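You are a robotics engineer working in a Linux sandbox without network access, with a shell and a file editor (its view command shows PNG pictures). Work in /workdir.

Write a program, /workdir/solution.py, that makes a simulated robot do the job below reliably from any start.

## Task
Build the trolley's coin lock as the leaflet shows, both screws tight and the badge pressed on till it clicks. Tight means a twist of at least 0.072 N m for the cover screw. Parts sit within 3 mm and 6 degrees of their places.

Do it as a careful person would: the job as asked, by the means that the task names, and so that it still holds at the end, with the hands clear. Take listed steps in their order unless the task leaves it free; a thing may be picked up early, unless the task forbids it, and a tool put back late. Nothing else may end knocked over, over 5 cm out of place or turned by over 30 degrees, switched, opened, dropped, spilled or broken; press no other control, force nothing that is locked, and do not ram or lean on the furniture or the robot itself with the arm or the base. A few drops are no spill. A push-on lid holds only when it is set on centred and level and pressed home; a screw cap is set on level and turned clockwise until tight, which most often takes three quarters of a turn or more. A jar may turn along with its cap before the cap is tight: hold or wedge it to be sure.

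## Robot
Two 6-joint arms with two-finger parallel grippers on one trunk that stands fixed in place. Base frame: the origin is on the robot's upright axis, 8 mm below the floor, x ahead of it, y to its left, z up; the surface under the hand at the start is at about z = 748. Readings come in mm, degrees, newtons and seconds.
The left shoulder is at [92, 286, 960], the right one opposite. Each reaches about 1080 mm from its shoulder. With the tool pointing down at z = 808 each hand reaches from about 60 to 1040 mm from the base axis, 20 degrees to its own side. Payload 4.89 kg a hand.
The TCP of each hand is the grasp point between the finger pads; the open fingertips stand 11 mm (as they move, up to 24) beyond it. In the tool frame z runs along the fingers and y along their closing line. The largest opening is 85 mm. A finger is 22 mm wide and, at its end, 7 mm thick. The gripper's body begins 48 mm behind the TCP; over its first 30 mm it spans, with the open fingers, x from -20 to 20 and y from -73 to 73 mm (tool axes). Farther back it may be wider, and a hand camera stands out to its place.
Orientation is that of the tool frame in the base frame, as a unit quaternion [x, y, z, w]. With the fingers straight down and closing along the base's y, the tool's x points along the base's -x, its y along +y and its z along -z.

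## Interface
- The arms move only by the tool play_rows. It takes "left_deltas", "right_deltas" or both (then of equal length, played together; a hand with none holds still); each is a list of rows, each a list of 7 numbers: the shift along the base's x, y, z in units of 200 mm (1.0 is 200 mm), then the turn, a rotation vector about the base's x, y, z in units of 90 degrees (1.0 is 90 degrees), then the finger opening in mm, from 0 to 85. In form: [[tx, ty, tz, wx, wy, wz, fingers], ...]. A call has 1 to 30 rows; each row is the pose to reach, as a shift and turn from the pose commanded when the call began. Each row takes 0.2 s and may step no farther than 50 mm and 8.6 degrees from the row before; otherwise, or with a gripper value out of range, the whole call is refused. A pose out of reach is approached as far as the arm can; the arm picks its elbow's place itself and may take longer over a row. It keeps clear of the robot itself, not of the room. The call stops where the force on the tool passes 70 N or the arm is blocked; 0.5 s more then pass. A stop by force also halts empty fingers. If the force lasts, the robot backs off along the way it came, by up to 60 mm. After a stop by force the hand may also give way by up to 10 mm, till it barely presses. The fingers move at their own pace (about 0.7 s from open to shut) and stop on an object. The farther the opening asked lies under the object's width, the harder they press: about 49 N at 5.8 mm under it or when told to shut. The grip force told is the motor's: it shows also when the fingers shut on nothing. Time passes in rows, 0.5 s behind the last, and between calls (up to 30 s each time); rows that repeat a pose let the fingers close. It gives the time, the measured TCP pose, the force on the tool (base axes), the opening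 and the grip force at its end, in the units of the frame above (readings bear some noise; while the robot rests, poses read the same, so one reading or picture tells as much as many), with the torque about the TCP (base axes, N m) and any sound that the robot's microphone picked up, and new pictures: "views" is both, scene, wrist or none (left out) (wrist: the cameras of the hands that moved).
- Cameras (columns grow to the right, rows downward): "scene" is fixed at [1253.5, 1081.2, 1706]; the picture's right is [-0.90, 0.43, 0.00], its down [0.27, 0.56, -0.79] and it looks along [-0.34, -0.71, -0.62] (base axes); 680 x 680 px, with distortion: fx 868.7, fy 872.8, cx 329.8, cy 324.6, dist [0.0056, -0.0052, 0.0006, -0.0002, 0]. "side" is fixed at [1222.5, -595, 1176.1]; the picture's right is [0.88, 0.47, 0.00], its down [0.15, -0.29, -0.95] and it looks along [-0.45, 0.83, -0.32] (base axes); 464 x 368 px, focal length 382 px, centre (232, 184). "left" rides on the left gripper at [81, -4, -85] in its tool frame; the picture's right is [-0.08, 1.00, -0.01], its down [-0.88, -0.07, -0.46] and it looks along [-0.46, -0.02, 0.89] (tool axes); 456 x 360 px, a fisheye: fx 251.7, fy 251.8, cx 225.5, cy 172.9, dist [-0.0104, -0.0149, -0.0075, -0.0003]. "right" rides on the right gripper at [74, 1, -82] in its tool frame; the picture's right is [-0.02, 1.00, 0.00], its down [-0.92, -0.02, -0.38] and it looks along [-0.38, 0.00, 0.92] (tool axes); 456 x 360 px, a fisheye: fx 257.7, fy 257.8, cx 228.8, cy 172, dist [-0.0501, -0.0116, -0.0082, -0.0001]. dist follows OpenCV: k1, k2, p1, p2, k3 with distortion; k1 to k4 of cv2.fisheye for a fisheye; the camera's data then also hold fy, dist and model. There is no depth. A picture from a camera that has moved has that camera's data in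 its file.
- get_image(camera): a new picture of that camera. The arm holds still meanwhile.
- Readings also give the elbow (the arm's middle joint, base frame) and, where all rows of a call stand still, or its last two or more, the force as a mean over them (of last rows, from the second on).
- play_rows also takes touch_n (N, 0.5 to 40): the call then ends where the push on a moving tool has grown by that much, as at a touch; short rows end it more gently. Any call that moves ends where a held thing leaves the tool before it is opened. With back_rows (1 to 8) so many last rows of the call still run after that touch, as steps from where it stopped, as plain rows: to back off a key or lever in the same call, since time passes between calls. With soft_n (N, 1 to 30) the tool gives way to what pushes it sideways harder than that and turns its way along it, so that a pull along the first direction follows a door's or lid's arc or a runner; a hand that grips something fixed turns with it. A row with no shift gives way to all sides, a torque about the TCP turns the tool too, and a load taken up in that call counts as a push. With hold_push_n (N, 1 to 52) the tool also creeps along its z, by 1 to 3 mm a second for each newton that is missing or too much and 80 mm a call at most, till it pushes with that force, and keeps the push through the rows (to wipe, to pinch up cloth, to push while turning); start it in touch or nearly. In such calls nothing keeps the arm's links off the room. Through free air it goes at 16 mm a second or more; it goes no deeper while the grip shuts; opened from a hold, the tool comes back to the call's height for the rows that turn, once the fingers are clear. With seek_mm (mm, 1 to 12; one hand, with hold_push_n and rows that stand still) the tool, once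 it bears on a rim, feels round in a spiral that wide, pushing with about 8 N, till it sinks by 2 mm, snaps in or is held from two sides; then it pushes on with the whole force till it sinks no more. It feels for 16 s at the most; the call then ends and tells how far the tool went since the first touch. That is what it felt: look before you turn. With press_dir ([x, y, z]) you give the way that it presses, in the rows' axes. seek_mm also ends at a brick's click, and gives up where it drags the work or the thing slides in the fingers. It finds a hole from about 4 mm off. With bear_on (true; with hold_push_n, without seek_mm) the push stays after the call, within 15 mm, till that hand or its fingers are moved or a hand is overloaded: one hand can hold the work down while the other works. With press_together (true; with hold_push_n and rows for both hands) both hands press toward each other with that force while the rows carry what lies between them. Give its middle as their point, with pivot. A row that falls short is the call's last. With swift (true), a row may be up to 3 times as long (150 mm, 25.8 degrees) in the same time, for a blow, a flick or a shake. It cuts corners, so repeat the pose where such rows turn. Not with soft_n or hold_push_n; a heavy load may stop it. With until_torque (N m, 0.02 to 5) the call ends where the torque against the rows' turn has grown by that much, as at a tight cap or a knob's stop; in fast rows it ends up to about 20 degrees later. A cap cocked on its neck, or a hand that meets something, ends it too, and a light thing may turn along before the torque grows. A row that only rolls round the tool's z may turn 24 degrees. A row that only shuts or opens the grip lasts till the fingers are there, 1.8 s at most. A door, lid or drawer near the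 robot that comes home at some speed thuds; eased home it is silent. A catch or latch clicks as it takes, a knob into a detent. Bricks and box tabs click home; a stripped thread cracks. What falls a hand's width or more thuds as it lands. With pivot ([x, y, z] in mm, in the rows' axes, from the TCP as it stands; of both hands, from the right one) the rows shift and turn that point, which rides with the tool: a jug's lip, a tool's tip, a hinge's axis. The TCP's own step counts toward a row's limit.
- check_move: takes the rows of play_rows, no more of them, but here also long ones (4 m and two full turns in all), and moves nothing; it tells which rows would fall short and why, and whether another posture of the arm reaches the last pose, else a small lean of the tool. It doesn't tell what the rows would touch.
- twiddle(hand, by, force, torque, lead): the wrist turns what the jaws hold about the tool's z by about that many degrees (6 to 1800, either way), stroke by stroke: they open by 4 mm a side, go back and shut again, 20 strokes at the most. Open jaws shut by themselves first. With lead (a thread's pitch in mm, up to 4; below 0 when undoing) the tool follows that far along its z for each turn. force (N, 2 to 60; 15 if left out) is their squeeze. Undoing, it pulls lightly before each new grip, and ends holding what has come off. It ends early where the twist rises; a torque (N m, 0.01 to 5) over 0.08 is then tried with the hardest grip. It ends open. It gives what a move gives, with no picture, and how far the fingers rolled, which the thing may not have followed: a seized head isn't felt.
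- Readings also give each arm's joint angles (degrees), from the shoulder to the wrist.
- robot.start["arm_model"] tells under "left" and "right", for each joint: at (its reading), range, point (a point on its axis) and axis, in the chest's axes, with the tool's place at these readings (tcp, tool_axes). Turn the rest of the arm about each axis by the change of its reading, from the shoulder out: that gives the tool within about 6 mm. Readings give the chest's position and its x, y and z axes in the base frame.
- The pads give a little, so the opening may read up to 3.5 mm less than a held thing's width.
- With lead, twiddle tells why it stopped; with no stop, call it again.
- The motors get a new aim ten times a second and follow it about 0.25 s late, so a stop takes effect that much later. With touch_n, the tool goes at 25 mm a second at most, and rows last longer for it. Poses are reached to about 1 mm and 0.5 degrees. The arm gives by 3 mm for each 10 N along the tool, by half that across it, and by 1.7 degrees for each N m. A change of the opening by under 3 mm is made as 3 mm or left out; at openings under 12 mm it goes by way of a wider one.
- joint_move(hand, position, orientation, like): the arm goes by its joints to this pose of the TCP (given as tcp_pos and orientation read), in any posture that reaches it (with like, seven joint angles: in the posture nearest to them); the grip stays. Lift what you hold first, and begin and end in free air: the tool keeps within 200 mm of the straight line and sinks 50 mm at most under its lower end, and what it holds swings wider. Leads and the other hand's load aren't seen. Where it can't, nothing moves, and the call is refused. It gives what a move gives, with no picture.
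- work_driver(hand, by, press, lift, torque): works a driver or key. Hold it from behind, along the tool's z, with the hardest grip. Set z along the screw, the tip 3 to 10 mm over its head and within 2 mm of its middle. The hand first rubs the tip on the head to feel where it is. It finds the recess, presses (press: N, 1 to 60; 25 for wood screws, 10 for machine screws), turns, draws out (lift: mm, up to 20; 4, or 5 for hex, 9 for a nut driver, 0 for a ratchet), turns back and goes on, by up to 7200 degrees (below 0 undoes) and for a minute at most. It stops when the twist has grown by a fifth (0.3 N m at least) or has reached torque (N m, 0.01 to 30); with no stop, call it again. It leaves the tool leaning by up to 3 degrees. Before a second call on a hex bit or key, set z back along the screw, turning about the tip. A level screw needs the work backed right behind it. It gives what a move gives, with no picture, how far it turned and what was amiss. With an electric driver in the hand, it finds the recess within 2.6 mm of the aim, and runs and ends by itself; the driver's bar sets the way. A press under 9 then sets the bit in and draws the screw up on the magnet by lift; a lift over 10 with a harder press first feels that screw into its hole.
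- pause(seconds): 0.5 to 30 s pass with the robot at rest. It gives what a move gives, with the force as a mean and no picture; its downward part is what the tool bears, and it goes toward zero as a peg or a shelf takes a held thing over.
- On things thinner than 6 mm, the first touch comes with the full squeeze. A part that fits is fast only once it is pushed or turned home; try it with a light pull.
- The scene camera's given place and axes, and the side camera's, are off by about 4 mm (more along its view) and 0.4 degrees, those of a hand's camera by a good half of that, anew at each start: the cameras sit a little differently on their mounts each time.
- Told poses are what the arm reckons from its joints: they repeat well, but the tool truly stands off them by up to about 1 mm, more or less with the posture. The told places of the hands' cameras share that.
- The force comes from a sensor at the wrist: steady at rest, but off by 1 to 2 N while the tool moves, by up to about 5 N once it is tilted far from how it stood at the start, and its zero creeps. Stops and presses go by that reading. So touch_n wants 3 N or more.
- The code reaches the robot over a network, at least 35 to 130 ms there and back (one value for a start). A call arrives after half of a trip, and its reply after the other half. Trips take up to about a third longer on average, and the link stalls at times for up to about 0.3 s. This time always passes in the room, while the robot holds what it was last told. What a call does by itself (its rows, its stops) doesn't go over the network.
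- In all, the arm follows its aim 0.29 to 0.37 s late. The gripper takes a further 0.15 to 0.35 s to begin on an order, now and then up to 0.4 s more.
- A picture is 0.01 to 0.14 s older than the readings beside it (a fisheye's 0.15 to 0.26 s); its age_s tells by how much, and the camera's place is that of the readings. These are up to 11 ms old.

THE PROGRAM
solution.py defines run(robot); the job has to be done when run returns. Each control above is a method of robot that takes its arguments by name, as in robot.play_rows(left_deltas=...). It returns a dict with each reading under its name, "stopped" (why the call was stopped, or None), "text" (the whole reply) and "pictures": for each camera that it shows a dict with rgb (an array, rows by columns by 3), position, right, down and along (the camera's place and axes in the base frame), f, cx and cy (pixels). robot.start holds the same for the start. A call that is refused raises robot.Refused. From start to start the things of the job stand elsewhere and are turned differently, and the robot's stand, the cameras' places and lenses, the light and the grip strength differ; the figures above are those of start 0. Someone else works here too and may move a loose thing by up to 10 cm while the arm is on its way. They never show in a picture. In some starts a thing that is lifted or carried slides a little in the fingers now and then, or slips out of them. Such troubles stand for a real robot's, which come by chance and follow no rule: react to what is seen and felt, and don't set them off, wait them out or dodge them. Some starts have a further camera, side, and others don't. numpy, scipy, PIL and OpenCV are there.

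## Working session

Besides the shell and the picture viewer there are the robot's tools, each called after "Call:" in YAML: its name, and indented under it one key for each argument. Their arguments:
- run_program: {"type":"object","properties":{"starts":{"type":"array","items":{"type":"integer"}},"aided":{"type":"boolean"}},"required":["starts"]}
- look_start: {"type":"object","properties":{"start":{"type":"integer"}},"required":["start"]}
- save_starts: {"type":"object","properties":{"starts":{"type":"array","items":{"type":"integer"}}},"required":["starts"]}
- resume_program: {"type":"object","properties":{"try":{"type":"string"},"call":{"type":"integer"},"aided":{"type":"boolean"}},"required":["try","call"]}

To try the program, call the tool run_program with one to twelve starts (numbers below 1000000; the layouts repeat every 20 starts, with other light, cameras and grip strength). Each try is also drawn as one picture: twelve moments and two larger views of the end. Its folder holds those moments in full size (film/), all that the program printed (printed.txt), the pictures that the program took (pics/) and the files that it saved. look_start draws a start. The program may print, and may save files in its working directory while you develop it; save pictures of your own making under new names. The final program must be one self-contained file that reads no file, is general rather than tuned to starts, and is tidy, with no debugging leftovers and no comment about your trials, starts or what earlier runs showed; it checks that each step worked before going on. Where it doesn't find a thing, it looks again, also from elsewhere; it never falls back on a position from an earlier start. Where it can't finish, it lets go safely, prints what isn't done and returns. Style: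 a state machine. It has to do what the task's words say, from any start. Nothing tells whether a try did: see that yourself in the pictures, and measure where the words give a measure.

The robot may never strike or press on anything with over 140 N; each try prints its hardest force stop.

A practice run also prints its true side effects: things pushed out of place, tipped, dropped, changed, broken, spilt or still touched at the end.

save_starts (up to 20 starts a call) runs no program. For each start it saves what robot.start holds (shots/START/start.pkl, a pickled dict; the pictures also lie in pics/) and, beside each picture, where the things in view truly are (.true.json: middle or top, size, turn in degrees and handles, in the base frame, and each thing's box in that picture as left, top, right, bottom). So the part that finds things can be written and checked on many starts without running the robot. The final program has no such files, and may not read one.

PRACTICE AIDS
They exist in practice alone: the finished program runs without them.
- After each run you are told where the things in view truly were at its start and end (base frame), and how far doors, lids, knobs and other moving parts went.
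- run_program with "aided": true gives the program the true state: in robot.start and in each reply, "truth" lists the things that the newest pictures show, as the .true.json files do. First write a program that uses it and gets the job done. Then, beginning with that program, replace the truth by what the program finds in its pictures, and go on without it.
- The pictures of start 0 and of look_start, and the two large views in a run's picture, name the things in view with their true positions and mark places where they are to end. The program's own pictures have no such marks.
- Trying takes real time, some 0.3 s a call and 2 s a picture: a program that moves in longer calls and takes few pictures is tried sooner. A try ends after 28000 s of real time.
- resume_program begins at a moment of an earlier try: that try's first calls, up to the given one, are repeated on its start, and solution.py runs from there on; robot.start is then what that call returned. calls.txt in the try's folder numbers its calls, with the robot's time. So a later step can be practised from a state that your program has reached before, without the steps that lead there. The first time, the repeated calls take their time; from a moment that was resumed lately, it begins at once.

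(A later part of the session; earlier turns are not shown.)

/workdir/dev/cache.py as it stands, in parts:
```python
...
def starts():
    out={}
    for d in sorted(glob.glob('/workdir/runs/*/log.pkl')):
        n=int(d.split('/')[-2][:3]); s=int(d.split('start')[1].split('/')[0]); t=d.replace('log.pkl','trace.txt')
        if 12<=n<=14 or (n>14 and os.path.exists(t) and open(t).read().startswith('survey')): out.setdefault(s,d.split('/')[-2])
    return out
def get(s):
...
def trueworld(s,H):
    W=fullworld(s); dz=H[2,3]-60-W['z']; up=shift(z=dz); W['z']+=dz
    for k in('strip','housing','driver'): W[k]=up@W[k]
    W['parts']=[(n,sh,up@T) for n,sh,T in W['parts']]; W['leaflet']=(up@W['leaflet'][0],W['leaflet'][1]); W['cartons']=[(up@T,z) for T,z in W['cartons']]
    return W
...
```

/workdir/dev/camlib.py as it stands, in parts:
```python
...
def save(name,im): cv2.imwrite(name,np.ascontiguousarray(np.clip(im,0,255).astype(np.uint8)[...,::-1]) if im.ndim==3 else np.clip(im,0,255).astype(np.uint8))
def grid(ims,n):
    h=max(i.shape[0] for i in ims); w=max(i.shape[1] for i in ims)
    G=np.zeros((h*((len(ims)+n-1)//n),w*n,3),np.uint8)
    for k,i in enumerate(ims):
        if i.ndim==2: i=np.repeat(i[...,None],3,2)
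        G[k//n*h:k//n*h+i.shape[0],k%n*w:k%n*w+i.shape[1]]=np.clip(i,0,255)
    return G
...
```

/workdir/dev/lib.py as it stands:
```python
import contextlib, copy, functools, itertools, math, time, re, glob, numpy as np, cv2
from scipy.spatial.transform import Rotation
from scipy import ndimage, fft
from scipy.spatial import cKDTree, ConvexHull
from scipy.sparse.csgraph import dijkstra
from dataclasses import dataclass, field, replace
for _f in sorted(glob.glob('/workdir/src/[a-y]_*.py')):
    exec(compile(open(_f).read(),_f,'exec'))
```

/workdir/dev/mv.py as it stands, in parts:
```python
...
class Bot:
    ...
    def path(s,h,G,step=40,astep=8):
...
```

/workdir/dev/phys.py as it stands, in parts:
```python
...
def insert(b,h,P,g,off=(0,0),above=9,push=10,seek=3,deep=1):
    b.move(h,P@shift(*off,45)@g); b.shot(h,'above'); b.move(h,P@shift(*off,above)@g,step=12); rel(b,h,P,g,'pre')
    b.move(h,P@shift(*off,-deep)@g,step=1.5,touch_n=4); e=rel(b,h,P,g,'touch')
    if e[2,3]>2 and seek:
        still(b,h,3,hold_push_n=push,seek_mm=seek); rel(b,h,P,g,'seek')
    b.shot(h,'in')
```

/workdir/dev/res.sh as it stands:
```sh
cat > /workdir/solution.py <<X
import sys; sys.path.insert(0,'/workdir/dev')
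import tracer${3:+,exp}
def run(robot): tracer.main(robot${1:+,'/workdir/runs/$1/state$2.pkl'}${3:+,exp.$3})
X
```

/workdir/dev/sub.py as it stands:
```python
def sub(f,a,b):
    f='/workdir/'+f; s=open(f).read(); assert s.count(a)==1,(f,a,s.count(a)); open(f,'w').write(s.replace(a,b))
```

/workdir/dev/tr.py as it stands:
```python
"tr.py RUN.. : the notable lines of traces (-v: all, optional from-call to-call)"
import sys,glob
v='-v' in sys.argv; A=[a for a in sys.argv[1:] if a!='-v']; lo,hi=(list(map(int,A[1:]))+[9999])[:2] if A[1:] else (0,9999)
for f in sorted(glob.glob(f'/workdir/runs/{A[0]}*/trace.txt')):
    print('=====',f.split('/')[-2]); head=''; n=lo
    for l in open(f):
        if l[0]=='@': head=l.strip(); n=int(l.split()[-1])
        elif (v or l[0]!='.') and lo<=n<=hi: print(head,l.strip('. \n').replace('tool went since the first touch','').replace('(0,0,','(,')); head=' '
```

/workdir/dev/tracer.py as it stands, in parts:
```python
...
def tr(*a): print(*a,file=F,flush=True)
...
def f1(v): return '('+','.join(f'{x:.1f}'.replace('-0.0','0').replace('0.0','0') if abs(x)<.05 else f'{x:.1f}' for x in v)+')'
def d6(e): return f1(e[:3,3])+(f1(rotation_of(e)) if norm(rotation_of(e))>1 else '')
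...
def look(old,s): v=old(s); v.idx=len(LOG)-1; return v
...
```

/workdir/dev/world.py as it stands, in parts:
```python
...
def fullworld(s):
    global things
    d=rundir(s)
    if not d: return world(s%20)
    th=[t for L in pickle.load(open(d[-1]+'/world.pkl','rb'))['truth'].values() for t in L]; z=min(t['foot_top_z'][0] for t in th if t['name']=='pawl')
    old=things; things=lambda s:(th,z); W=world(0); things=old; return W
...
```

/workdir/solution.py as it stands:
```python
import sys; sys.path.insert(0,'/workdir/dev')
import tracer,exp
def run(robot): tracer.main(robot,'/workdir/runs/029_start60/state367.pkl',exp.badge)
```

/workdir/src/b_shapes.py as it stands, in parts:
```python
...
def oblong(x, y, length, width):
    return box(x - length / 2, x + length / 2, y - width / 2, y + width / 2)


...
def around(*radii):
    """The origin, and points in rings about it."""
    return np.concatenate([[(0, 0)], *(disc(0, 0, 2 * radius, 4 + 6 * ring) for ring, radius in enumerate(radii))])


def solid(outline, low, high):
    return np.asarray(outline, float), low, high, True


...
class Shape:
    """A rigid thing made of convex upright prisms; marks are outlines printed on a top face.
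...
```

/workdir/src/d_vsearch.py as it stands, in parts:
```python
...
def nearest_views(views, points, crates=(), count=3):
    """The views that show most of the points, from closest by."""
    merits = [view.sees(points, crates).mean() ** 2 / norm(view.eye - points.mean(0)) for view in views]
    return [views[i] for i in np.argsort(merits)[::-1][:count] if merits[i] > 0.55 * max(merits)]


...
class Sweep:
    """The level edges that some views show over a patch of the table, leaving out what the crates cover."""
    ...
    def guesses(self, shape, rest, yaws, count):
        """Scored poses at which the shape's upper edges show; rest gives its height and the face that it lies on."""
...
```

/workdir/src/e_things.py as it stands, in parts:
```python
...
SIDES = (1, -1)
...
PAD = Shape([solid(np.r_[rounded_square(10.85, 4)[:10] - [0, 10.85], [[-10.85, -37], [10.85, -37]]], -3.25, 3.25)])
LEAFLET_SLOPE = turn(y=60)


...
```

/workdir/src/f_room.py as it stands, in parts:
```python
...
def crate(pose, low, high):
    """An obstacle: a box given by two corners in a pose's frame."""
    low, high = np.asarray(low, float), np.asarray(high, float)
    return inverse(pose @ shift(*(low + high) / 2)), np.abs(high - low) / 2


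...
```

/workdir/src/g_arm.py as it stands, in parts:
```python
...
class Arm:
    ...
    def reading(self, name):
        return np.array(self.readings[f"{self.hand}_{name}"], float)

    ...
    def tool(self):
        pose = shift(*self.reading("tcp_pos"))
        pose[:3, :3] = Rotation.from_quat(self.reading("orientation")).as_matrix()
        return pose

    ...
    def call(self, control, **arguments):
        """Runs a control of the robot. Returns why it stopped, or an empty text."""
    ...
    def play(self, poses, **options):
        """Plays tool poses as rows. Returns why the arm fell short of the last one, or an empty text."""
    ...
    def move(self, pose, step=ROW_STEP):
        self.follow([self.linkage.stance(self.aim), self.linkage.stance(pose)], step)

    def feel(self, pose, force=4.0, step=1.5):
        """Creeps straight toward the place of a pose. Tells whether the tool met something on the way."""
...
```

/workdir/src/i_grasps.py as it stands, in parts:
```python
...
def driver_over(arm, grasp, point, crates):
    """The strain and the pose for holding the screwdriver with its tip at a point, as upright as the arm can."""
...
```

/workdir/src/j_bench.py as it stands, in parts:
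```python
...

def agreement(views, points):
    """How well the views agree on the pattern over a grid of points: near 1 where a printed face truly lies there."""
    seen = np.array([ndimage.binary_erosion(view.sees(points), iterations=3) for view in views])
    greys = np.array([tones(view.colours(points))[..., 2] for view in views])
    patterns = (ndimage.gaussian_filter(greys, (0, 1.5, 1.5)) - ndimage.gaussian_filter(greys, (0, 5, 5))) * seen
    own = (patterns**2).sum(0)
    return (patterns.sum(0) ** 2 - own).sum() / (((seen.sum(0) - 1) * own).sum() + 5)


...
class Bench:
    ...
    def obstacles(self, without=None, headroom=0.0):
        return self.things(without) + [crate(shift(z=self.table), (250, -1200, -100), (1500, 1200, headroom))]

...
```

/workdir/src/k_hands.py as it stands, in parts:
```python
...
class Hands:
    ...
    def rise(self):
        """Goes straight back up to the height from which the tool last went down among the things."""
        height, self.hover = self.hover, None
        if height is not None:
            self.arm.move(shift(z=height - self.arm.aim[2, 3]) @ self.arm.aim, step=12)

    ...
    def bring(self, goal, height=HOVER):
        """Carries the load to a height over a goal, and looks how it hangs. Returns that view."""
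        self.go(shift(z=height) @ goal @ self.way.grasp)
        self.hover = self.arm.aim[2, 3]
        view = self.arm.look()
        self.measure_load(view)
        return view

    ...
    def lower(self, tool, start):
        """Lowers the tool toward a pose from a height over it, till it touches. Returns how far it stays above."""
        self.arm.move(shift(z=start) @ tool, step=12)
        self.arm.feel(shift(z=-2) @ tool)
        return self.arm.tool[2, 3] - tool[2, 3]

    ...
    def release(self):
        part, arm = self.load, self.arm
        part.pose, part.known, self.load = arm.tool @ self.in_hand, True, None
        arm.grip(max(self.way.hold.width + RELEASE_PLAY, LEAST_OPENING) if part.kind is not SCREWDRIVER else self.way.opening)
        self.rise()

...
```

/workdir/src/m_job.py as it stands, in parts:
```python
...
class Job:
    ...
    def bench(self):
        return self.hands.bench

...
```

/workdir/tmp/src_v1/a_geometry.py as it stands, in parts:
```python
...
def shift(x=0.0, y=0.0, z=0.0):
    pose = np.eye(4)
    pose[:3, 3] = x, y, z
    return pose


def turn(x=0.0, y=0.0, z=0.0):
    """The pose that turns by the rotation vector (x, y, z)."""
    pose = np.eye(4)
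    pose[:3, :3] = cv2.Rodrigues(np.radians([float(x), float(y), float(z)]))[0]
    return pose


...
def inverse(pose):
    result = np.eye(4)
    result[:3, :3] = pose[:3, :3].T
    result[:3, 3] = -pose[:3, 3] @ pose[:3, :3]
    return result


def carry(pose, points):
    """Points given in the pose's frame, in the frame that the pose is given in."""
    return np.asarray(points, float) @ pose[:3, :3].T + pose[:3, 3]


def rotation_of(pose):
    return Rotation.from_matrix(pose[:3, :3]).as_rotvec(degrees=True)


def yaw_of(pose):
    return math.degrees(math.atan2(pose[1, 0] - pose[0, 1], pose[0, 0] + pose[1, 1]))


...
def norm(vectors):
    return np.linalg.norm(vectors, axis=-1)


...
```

```bash
cd /workdir
cat > dev/exp.py <<'E'
from tracer import *
def tz(n): return [(np.round(t['centre'],1).tolist(),t.get('yaw'),t.get('tilt')) for t in LAST['truth'] if t['name'].startswith(n)]
def stow(j):
    hands,arm=j.hands,j.hands.arm; goal=j.bench.socket
    hands.bring(goal,DRIVER_LIFT); tool=goal@inverse(hands.in_hand)
    def say(w): tr(w,f1((arm.tool-tool)[:3,3]),f1(rotation_of(arm.tool@inverse(tool))),arm.reading('force'),arm.reading('wrist_torque').tolist(),tz('electric'))
    tr(goal[:3,3],d6(inverse(hands.taken_at)@tool))
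    say('hover'); hands.lower(tool,71); say('low')
    for k in range(2):
        arm.feel(shift(z=-2)@tool); say('feel')
    for k in range(3):
        h=arm.tool[2,3]-tool[2,3]
        if h<2.5: break
        n=int(h/2)+1; r=arm.play([shift(z=-(h+2)*i/n)@arm.aim for i in range(1,n+1)],touch_n=6,soft_n=1); arm.aim=arm.tool; say('soft '+r[:60])
    hands.release(); say('rel'); arm.look()
E
sh dev/res.sh 029_start72 361 stow; python dev/tr.py 029_start72 -v 337 368 | cut -c1-150;  grep -h -A3 "@stow" runs/029*/trace.txt | grep lower
```

```text
===== 029_start72
@fetch_driver badge 337 take left cost 0 [723 399 928   5   0   0] (0, 0, 185) w 45.1/45 F 80.8 closer 0
  #90 load 0.67  (-0.6,0.6,0.6)(0.1,0.1,-0.5) true(-1.1,-0.7,1.1)y85tNone
@drive badge 349 #91 load 0.68  (-0.7,0.2,0.5)(0.1,0.1,-0.3) true(-1.0,-0.9,1.0)y90tNone
  #91 housing 0.81 (0.2,0,-0.2)
  > heard: click
  > turned: 0.0
  > stopped: the twist has grown
  SLID 354 (0.2,-0.4,3.0) tilt 1 0
@drive badge 355 #92 load 0.69  (-0.6,0.3,-2.0)(0.3,0.5,-0.3) true(-0.4,-0.6,1.1)y-90tNone
  #92 housing 0.69 (0.1,0.5,0.1)
  > heard: click
  > turned: 0.0
  > stopped: the twist has grown
@stow_driver badge 361 #93 load 0.67  (-0.6,-0.2,-3.7)(0.2,0.6,0.2) true(-0.9,-0.2,1.1)y85tNone
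  miss 364 (-1.0,0.1,-1.3) (0.7,0.1,-3.4)
  lower (-0.4,-0.8,54.0) F (0,0.4,-2.9)
  release (-0.4,-0.8,54.0) F (-0.3,0.4,-2.9)
.  lower (-1.2,-0.6,2.3) F (-0.8,-0.1,-2.1)
  lower (-0.4,-0.8,54.0) F (0,0.4,-2.9)
.  lower (-0.5,-0.4,1.6) F (-0.3,0.5,0.1)
.  lower (0.4,-0.1,0.1) F (-0.1,-0.1,-2.8)
.  lower (-0.2,0.1,0.4) F (0.6,0.7,-1.3)
.  lower (0.1,-0.2,0) F (-0.2,0.6,-2.6)
  lower (-0.4,0.3,52.0) F (-0.9,-0.5,-2.6)
```

Call:
resume_program:
  try: "029_start72"
  call: 361
  aided: true

```text
start 72: the program ran to its end; ended at 902 s after 11 calls; force stops 0; side effects: none; picture: runs/032_start72/film.png
truly, at the start (base frame, mm): coin drawer middle [1018.0, -88.0, 746.0], turned 94.0 degrees; locking slide middle [929.0, -153.0, 746.0], turned 124.0 degrees; chain anchor middle [794.0, 464.0, 746.0], turned -179.0 degrees; pawl buffer middle [882.0, 294.0, 749.0], turned 95.0 degrees; pawl middle [744.0, -50.0, 743.0], turned 77.0 degrees; pawl buffer middle [878.0, 339.0, 749.0], turned 95.0 degrees; pawl middle [836.0, -146.0, 743.0], turned -68.0 degrees; guide plate middle [830.0, -243.0, 743.0], turned 72.0 degrees; lock cover middle [795.0, 283.0, 752.0], turned 74.0 degrees; cover screw middle [890.0, 204.0, 758.0], turned 95.0 degrees; cover screw middle [886.0, 249.0, 758.0], turned 95.0 degrees; coin badge middle [752.0, -129.0, 744.0], turned -161.0 degrees; electric cross screwdriver middle [723.0, 398.0, 897.0], turned 95.0 degrees; way bar (green end pushed in: it drives in; red: o middle [728.0, 398.0, 847.0], slid to 5.0 (shut -5.0, open 5.0); leaflet middle [574.0, -68.0, 881.0], turned 100.0 degrees; cross screwdriver middle [713.0, 482.0, 839.0], turned 95.0 degrees
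truly, at the end (base frame, mm): coin drawer middle [833.0, 89.0, 801.0], turned 95.0 degrees; locking slide middle [778.0, 84.0, 801.0], turned 95.0 degrees; chain anchor middle [734.0, 80.0, 801.0], turned 95.0 degrees; pawl middle [777.0, 71.0, 803.0], turned 95.0 degrees; pawl middle [775.0, 96.0, 803.0], turned 96.0 degrees; guide plate middle [776.0, 84.0, 814.0], turned 95.0 degrees; lock cover middle [790.0, 85.0, 812.0], turned 95.0 degrees; cover screw middle [805.0, 106.0, 810.0], turned -9.0 degrees; cover screw middle [808.0, 66.0, 810.0], turned -26.0 degrees; coin badge middle [752.0, -129.0, 744.0], turned -161.0 degrees; electric cross screwdriver middle [724.0, 396.0, 897.0], turned 95.0 degrees; way bar (green end pushed in: it drives in; red: o middle [728.0, 397.0, 847.0], slid to 5.0 (shut -5.0, open 5.0); cross screwdriver middle [713.0, 482.0, 839.0], turned 95.0 degrees; electric cross screwdriver shaft middle [722.0, 397.0, 793.0], turned to -3813.0 degrees (shut 0.0, open 360.0); stock carton middle [507.0, 567.0, 777.0], turned 132.0 degrees; stock carton middle [575.0, -467.0, 791.0], turned 93.0 degrees
truly, parts that move: way bar (green end pushed in: it drives in; red: o slides from -5 (shut) to 5 (open) mm: 5 at the start, 5 to 5 on the way, 5 at the end; electric cross screwdriver shaft turns from 0 (shut) to 360 (open) degrees: 0 at the start, -3813 to 0 on the way, -3813 at the end
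```

```bash
cd /workdir && cat runs/032*/trace.txt | cut -c1-300
```

```text
.  #0 load 0.67  (-0.7,0.1,-3.6)(0.1,0.5,-0.1) true(-0.7,-0.9,0.2)y85tNone
[723.1 399.1 744. ] (-0.7,0.2,-4.2)
hover (-1.6,0.3,77.3) (0.2,0.3,-0.1) [ 0.4  0.1 -3.6] [0.01, 0.07, -0.01] [([722.0, 399.0, 974.0], 95.0, 1), ([720.0, 399.0, 870.0], None, None)]
.  miss 364 (0.2,0.7,-1.2) (0.8,0.7,-3.8)
.  lower (-0.4,-0.4,0.3) F (0.1,0.6,-3.1)
low (-0.4,-0.4,0.3) (-0.1,0,-0.1) [ 0.1  0.6 -3.1] [-0.09, 0.04, -0.01] [([723.0, 398.0, 897.0], 95.0, 1), ([722.0, 398.0, 793.0], None, None)]
feel (-0.4,-0.4,0.3) (-0.1,0,-0.1) [ 0.   0.7 -3.1] [-0.08, 0.0, -0.02] [([723.0, 398.0, 897.0], 95.0, 1), ([722.0, 398.0, 793.0], None, None)]
feel (-0.4,-0.4,0.3) (-0.1,0,-0.1) [ 0.   0.6 -3.2] [-0.06, 0.0, -0.01] [([723.0, 398.0, 897.0], 95.0, 1), ([722.0, 398.0, 793.0], None, None)]
.  release (-0.4,-0.4,0.3) F (0,0.6,-3.2)
rel (0.2,-0.5,75.9) (-0.1,0,-0.1) [-0.1  0.5 -1.7] [-0.05, -0.01, -0.03] [([724.0, 396.0, 897.0], 95.0, 1), ([722.0, 397.0, 793.0], None, None)]
END calls 372 pics 2 t 902 real 770
```

```bash
cd /workdir && cat > dev/exp.py <<'E'
from tracer import *
def tz(n): return [(np.round(t['centre'],1).tolist(),t.get('yaw'),t.get('tilt')) for t in LAST['truth'] if t['name'].startswith(n)]
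def drv(j):
    hands,bench,arm=j.hands,j.bench,j.hands.arm
    for press,torque in ((10,.3),(20,.3),(20,.05),(20,.1)):
        head = carry(bench.housing @ j.slack[0], SCREW_HEAD)
        goal = driver_over(arm, hands.way.grasp, head, bench.obstacles())[1]
        view = hands.bring(goal, DRIVER_HOVER)
        tool = goal @ inverse(hands.in_hand)
        arm.move(shift(z=12) @ tool, step=6); arm.feel(shift(z=6) @ tool); t=LAST['time_s']
        stopped = arm.call("work_driver", hand=arm.hand, by=7200, press=press, lift=4, torque=torque); arm.aim=arm.tool
        tr(press,torque,round(LAST['time_s']-t),f1((arm.tool-tool)[:3,3]),f1(rotation_of(arm.tool@inverse(tool))),arm.reading('force'),arm.reading('wrist_torque').tolist(),tz('cover screw'),[{k:v for k,v in t.items() if 'turn' in k or 'at'==k} for t in LAST['truth'] if 'shaft' in t['name']])
        tr([l for l in LAST['text'].split('\n') if not re.match('left|right|chest|time',l)])
        hands.rise()
E
sh dev/res.sh 029_start76 281 drv
```

```text
(no output)
```

Call:
resume_program:
  try: "029_start76"
  call: 281
  aided: true

```text
start 76: the program ran to its end; ended at 807 s after 26 calls; force stops 0; side effects: lock tools power is still touched; picture: runs/033_start76/film.png
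truly, at the start (base frame, mm): coin drawer middle [907.0, -189.0, 750.0], turned 98.0 degrees; locking slide middle [803.0, -317.0, 750.0], turned 84.0 degrees; chain anchor middle [825.0, -398.0, 750.0], turned 67.0 degrees; pawl buffer middle [919.0, 116.0, 754.0], turned 82.0 degrees; pawl middle [738.0, -212.0, 748.0], turned 45.0 degrees; pawl buffer middle [925.0, 161.0, 754.0], turned 82.0 degrees; pawl middle [714.0, -250.0, 748.0], turned 116.0 degrees; guide plate middle [746.0, -354.0, 748.0], turned 51.0 degrees; lock cover middle [688.0, 140.0, 757.0], turned 62.0 degrees; cover screw middle [906.0, 27.0, 762.0], turned 82.0 degrees; cover screw middle [912.0, 72.0, 762.0], turned 82.0 degrees; coin badge middle [864.0, 165.0, 748.0], turned 72.0 degrees; leaflet middle [518.0, -223.0, 866.0], turned 80.0 degrees; electric cross screwdriver middle [789.0, 254.0, 902.0], turned 82.0 degrees; way bar (green end pushed in: it drives in; red: o middle [793.0, 254.0, 851.0], slid to 5.0 (shut -5.0, open 5.0); cross screwdriver middle [799.0, 339.0, 844.0], turned 82.0 degrees
truly, at the end (base frame, mm): coin drawer middle [823.0, -72.0, 805.0], turned 82.0 degrees; locking slide middle [769.0, -63.0, 805.0], turned -99.0 degrees; chain anchor middle [725.0, -57.0, 805.0], turned 82.0 degrees; pawl middle [769.0, -51.0, 808.0], turned 82.0 degrees; pawl buffer middle [760.0, -41.0, 806.0], turned 81.0 degrees; pawl middle [765.0, -75.0, 808.0], turned 81.0 degrees; guide plate middle [767.0, -63.0, 818.0], turned 82.0 degrees; lock cover middle [781.0, -66.0, 817.0], turned 82.0 degrees; cover screw middle [800.0, -48.0, 815.0], turned -15.0 degrees; cover screw middle [795.0, -88.0, 815.0], turned -112.0 degrees; coin badge middle [864.0, 165.0, 748.0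], turned 72.0 degrees; electric cross screwdriver middle [781.0, -78.0, 1004.0], turned 92.0 degrees; way bar (green end pushed in: it drives in; red: o middle [790.0, -81.0, 954.0], slid to 5.0 (shut -5.0, open 5.0); electric cross screwdriver shaft middle [790.0, -85.0, 900.0], turned to -4078.9 degrees (shut 0.0, open 360.0); stock carton middle [470.0, -533.0, 801.0], turned 77.0 degrees; leaflet middle [518.0, -223.0, 866.0], turned 80.0 degrees
truly, parts that move: way bar (green end pushed in: it drives in; red: o slides from -5 (shut) to 5 (open) mm: 5 at the start, 5 to 5 on the way, 5 at the end; electric cross screwdriver shaft turns from 0 (shut) to 360 (open) degrees: 0 at the start, -4078.9 to 0 on the way, -4078.9 at the end
```

```bash
cd /workdir && cat runs/033*/trace.txt | grep -v "^\. *>" | cut -c1-300; cat > tmp/t.py <<'E'
import sys; sys.path.insert(0,'/workdir/dev')
from cache import *
np.set_printoptions(suppress=True,precision=0,linewidth=200)
for s in range(40,60):
    W=fullworld(s); H=inverse(W['housing'])
    print(s,W['housing'][:2,3],round(yaw_of(W['housing'])),*[f'{(H@T)[:2,3]}{np.array(z)}' for T,z in sorted(W['cartons'],key=lambda c:c[0][1,3])],'leaf',(H@W['leaflet'][0])[:2,3],'minx',round(min((H@T)[0,3] for n,sh,T in W['parts'])))
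E
python tmp/t.py
```

```text
.  #0 load 0.70  (-0.7,0.1,0)(0.1,0.1,0) true(-0.3,1.2,-0.5)y-90tNone
10 0.3 27 (-0.1,1.6,-6.2) (-0.5,-0.3,1.3) [-0.2  0.2 -2.6] [-0.02, -0.03, 0.07] [([800.0, -48.0, 815.0], -15.0, 0), ([795.0, -88.0, 815.0], -105.0, 0)] [{}]
['heard: click', 'turned: 0.0', 'stopped: the twist has grown']
.  #1 load 0.72  (-0.4,0,-0.5)(0.2,0.2,0.1) true(-0.6,0,-0.6)y-90tNone
    > heard: click, click
    > stopped: it turns freely and follows no thread
20 0.3 51 (-5.5,4.9,-6.2) (-1.7,-1.8,2.0) [-0.3  0.3 -2.2] [-0.1, -0.01, -0.01] [([800.0, -48.0, 815.0], -15.0, 0), ([795.0, -88.0, 815.0], -109.0, 0)] [{}]
['heard: click, click', 'turned: 0.0', 'stopped: it turns freely and follows no thread']
.  #2 load 0.70  (-0.6,0,-1.0)(0.4,0.3,0.1) true(0.1,0.1,0)y-90tNone
.  miss 296 (-0.6,1.1,-1.3) (0.1,0.5,-1.7)
    > stopped: the bit climbs out: the screw is home, or wants a harder push
  SLID 299 (-0.2,0.3,2.5) tilt 4 6
20 0.05 28 (-4.1,3.3,-6.3) (-1.2,-1.4,1.3) [ 0.4 -0.1 -2.3] [-0.01, 0.05, 0.05] [([800.0, -48.0, 815.0], -15.0, 0), ([795.0, -88.0, 815.0], -110.0, 0)] [{}]
['heard: click', 'turned: 0.0', 'stopped: the bit climbs out: the screw is home, or wants a harder push']
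.  #3 load 0.72  (-0.4,0.1,-1.5)(0.5,0.2,-0.2) true(-0.6,0.8,-0.2)y-90tNone
.  miss 303 (-0.8,0.6,-1.2) (-0.1,0.5,-1.5)
    > heard: click, click, click
20 0.1 37 (-5.1,3.0,-6.0) (-1.0,-1.9,2.3) [ 0.1  0.2 -2.5] [-0.04, -0.01, 0.06] [([800.0, -48.0, 815.0], -15.0, 0), ([795.0, -88.0, 815.0], -112.0, 0)] [{}]
['heard: click, click, click', 'turned: 0.0', 'stopped: the twist has grown']
END calls 307 pics 4 t 807 real 774
40 [756. 184.] 11 [-274. -525.][216. 144. 109.] leaf [-131. -142.] minx -54
41 [773. 190.] 12 [-203. -514.][200. 148. 109.] leaf [-91. -72.] minx -111
42 [739. 217.] 14 [-219. -494.][196. 161. 107.] leaf [-140.  -78.] minx -39
43 [786.  36.] 1 [-241. -458.][187. 147. 107.] [-226.  456.][188. 157.  77.] leaf [-100.  -67.] minx -133
44 [790. -41.] -6 [-234. -521.][210. 149. 111.] [-265.  498.][202. 142.  86.] leaf [-103. -142.] minx -69
45 [757. 155.] 9 [-213. -494.][205. 160. 114.] leaf [-131.    2.] minx -140
46 [786.  86.] 3 [-250. -517.][187. 145. 108.] [-267.  486.][201. 162.  84.] leaf [-109. -121.] minx -135
47 [769. -48.] -5 [-279. -528.][202. 139. 107.] [-242.  514.][198. 147.  76.] leaf [-150.  -64.] minx -56
48 [758. 200.] 14 [-238. -475.][189. 161. 110.] [-251.  465.][193. 148.  75.] leaf [-139.   13.] minx -41
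49 [783.  27.] 0 [-227. -507.][189. 155. 118.] [-229.  500.][214. 142.  74.] leaf [-147.   17.] minx -67
50 [770. -57.] -7 [-228. -469.][196. 159. 110.] [-221.  511.][194. 144.  80.] leaf [-84. -62.] minx -108
51 [774. 124.] 7 [-222. -509.][211. 142. 106.] [-242.  505.][208. 157.  79.] leaf [-128.  -72.] minx -93
52 [790.  85.] 5 [-263. -530.][200. 161. 105.] [-239.  505.][203. 142.  77.] leaf [-129. -124.] minx -57
53 [778.  14.] -2 [-242. -472.][199. 150. 109.] [-246.  472.][185. 155.  86.] leaf [-125.  -24.] minx -54
54 [759. 135.] 8 [-243. -491.][195. 144. 112.] leaf [-68. -97.] minx -78
55 [767. -74.] -8 [-284. -488.][206. 151. 103.] [-235.  506.][196. 162.  78.] leaf [-103. -124.] minx -110
56 [782. -66.] -8 [-243. -506.][185. 148. 117.] [-224.  505.][189. 147.  80.] leaf [-153. -195.] minx -122
57 [784. -49.] -6 [-236. -481.][213. 148. 115.] [-224.  509.][210. 145.  83.] leaf [-139.  -43.] minx -50
58 [770.  95.] 4 [-241. -503.][208. 142. 105.] [-245.  495.][216. 140.  78.] leaf [-129.   30.] minx -97
59 [811. -40.] 0 [-279. -498.][205. 159. 110.] [-258.  474.][206. 143.  75.] leaf [-156. -136.] minx -129
```

```bash
cd /workdir
python - <<'E'
import sys; sys.path.insert(0,'/workdir/dev')
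from cache import *
ims=[]
for s in (43,45):
    V,H,C=get(s)
    ims+=[cv2.resize(V[i].rgb,(330,260),interpolation=cv2.INTER_AREA) for i in (0,6,7,8)]
save('/workdir/tmp/a.png',grid(ims,4))
E
```

```text
(no output)
```

View /workdir/tmp/a.png

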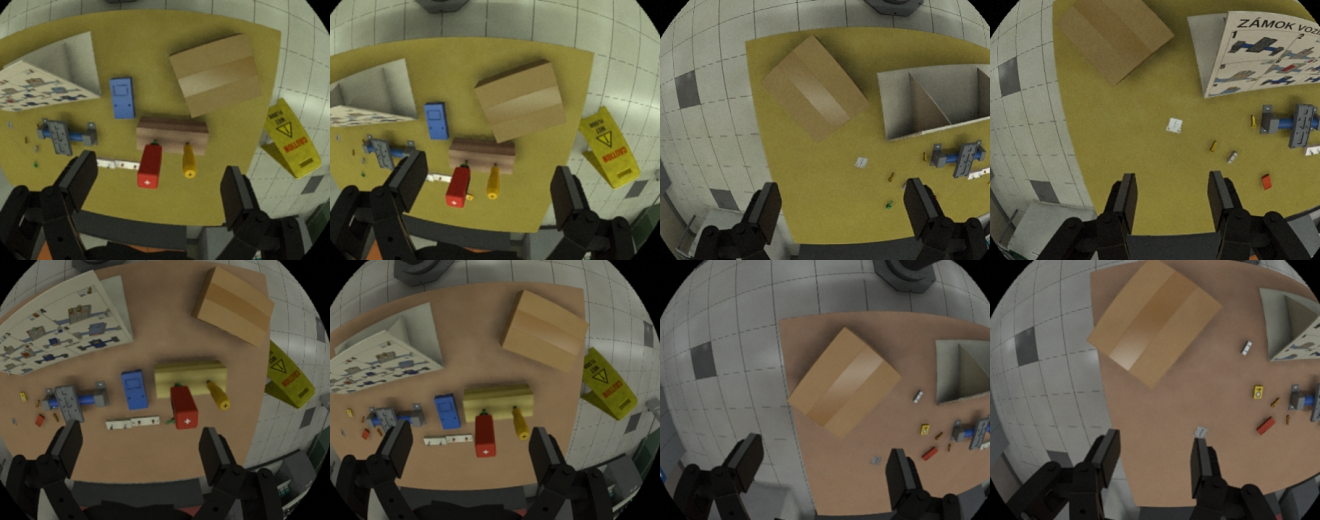

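```bash
cd /workdir && cat > tmp/e.py <<'E'
import sys; sys.path.insert(0,'/workdir/dev')
from sub import sub
sub('src/e_things.py','''LEAFLET_SLOPE = turn(y=60)
''','''CARTON_TOPS = [Shape([solid(oblong(0, 0, length, width), -1, 0)], [(oblong(0, 0, length, 48), 0)], spacing=5, cell=2)
               for length in (188, 200, 212) for width in (143, 156)]
LEAFLET_SLOPE = turn(y=60)
''')
sub('src/j_bench.py','''def agreement(''','''def find_carton(views, spot):
    """A crate round the carton that stands on the table near a spot, in a list; empty if none shows."""
    sweep = Sweep(nearest_views(views, spot + np.insert(around(100), 2, 90, 1), count=4), spot, 200, 5)
    found = [(score, top, pose) for top in CARTON_TOPS for height in range(75, 120, 10)
             for pose, score in sweep.guesses(top, shift(z=spot[2] + height), (0, 180), 1)]
    return [crate(pose, top.low - (14, 14, pose[2, 3] - spot[2]), top.high + 14)
            for _, top, pose in sorted(found, key=lambda entry: entry[0])[-1:]]


def agreement(''')
E
python tmp/e.py; cat > tmp/t.py <<'E'
import sys; sys.path.insert(0,'/workdir/dev')
from cache import *
np.set_printoptions(suppress=True,precision=0,linewidth=200)
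for s in sorted(starts())[int(sys.argv[1])::2]:
    V,H,C=get(s); W=trueworld(s,H); out=[]; t=time.time()
    for side in SIDES:
        spot=carry(H,[-245,side*495,-60]); c=find_carton(V,spot)
        tr=[(T,z) for T,z in W['cartons'] if norm(T[:3,3]-spot)<200]
        if not c: out.append('NONE'); continue
        if tr:
            T,(a,b,h)=tr[0]; P=np.abs(carry(c[0][0],carry(T,[(x*a/2,y*b/2,h) for x in SIDES for y in SIDES])))-c[0][1]; out.append(P.max(0))
    print(s,*out,round(time.time()-t,1))
E
sh tmp/two.sh
```

```text
40 [-12. -12. -20.] 0.5
42 [-16.  -9. -12.] 0.6
44 [-11. -12. -13.] [-11.  -8.  -8.] 0.5
46 [  1.  -5. -35.] [-11.  -8. -11.] 0.5
48 [ -4.  -7. -24.] [-11.  -8. -19.] 0.5
50 [ -6. -10. -19.] [ -6. -10. -19.] 0.5
52 [ -9. -10. -22.] [ -9.  -7. -14.] 0.5
54 [-16. -13.  -7.] 0.5
56 [-10.  -6.  -9.] [-15. -14.   8.] 0.5
58 [-11. -14. -11.] [-13. -12.  -4.] 0.5
60 [-11. -13. -20.] 0.5
62 [-16.  -9. -12.] 0.6
64 [-10. -11. -13.] [-14.  -8. -18.] 0.5
41 [-12.  -8. -10.] 0.5
43 [-13. -11. -12.] [-12. -10. -12.] 0.5
45 [ -6.  -9. -15.] 0.5
47 [-11.  -9. -13.] [-12. -11.  -2.] 0.6
49 [ -9.  -8. -15.] [-11. -13. -11.] 0.5
51 [ -5. -12. -20.] [-11. -11. -13.] 0.5
53 [-11. -10. -13.] [-12. -13. -10.] 0.5
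55 [ -6.  -6. -31.] [ -7. -12. -26.] 0.5
57 [-10. -10. -16.] [ 12.  -7. -14.] 0.5
59 [  4. -12. -14.] [ -6.  -9. -19.] 0.5
61 [-13. -17. -10.] 0.5
63 [-12. -11. -12.] [-12. -10. -12.] 0.5
66 [-11.  -7. -15.] [-11.  -9.  -1.] 0.5
```

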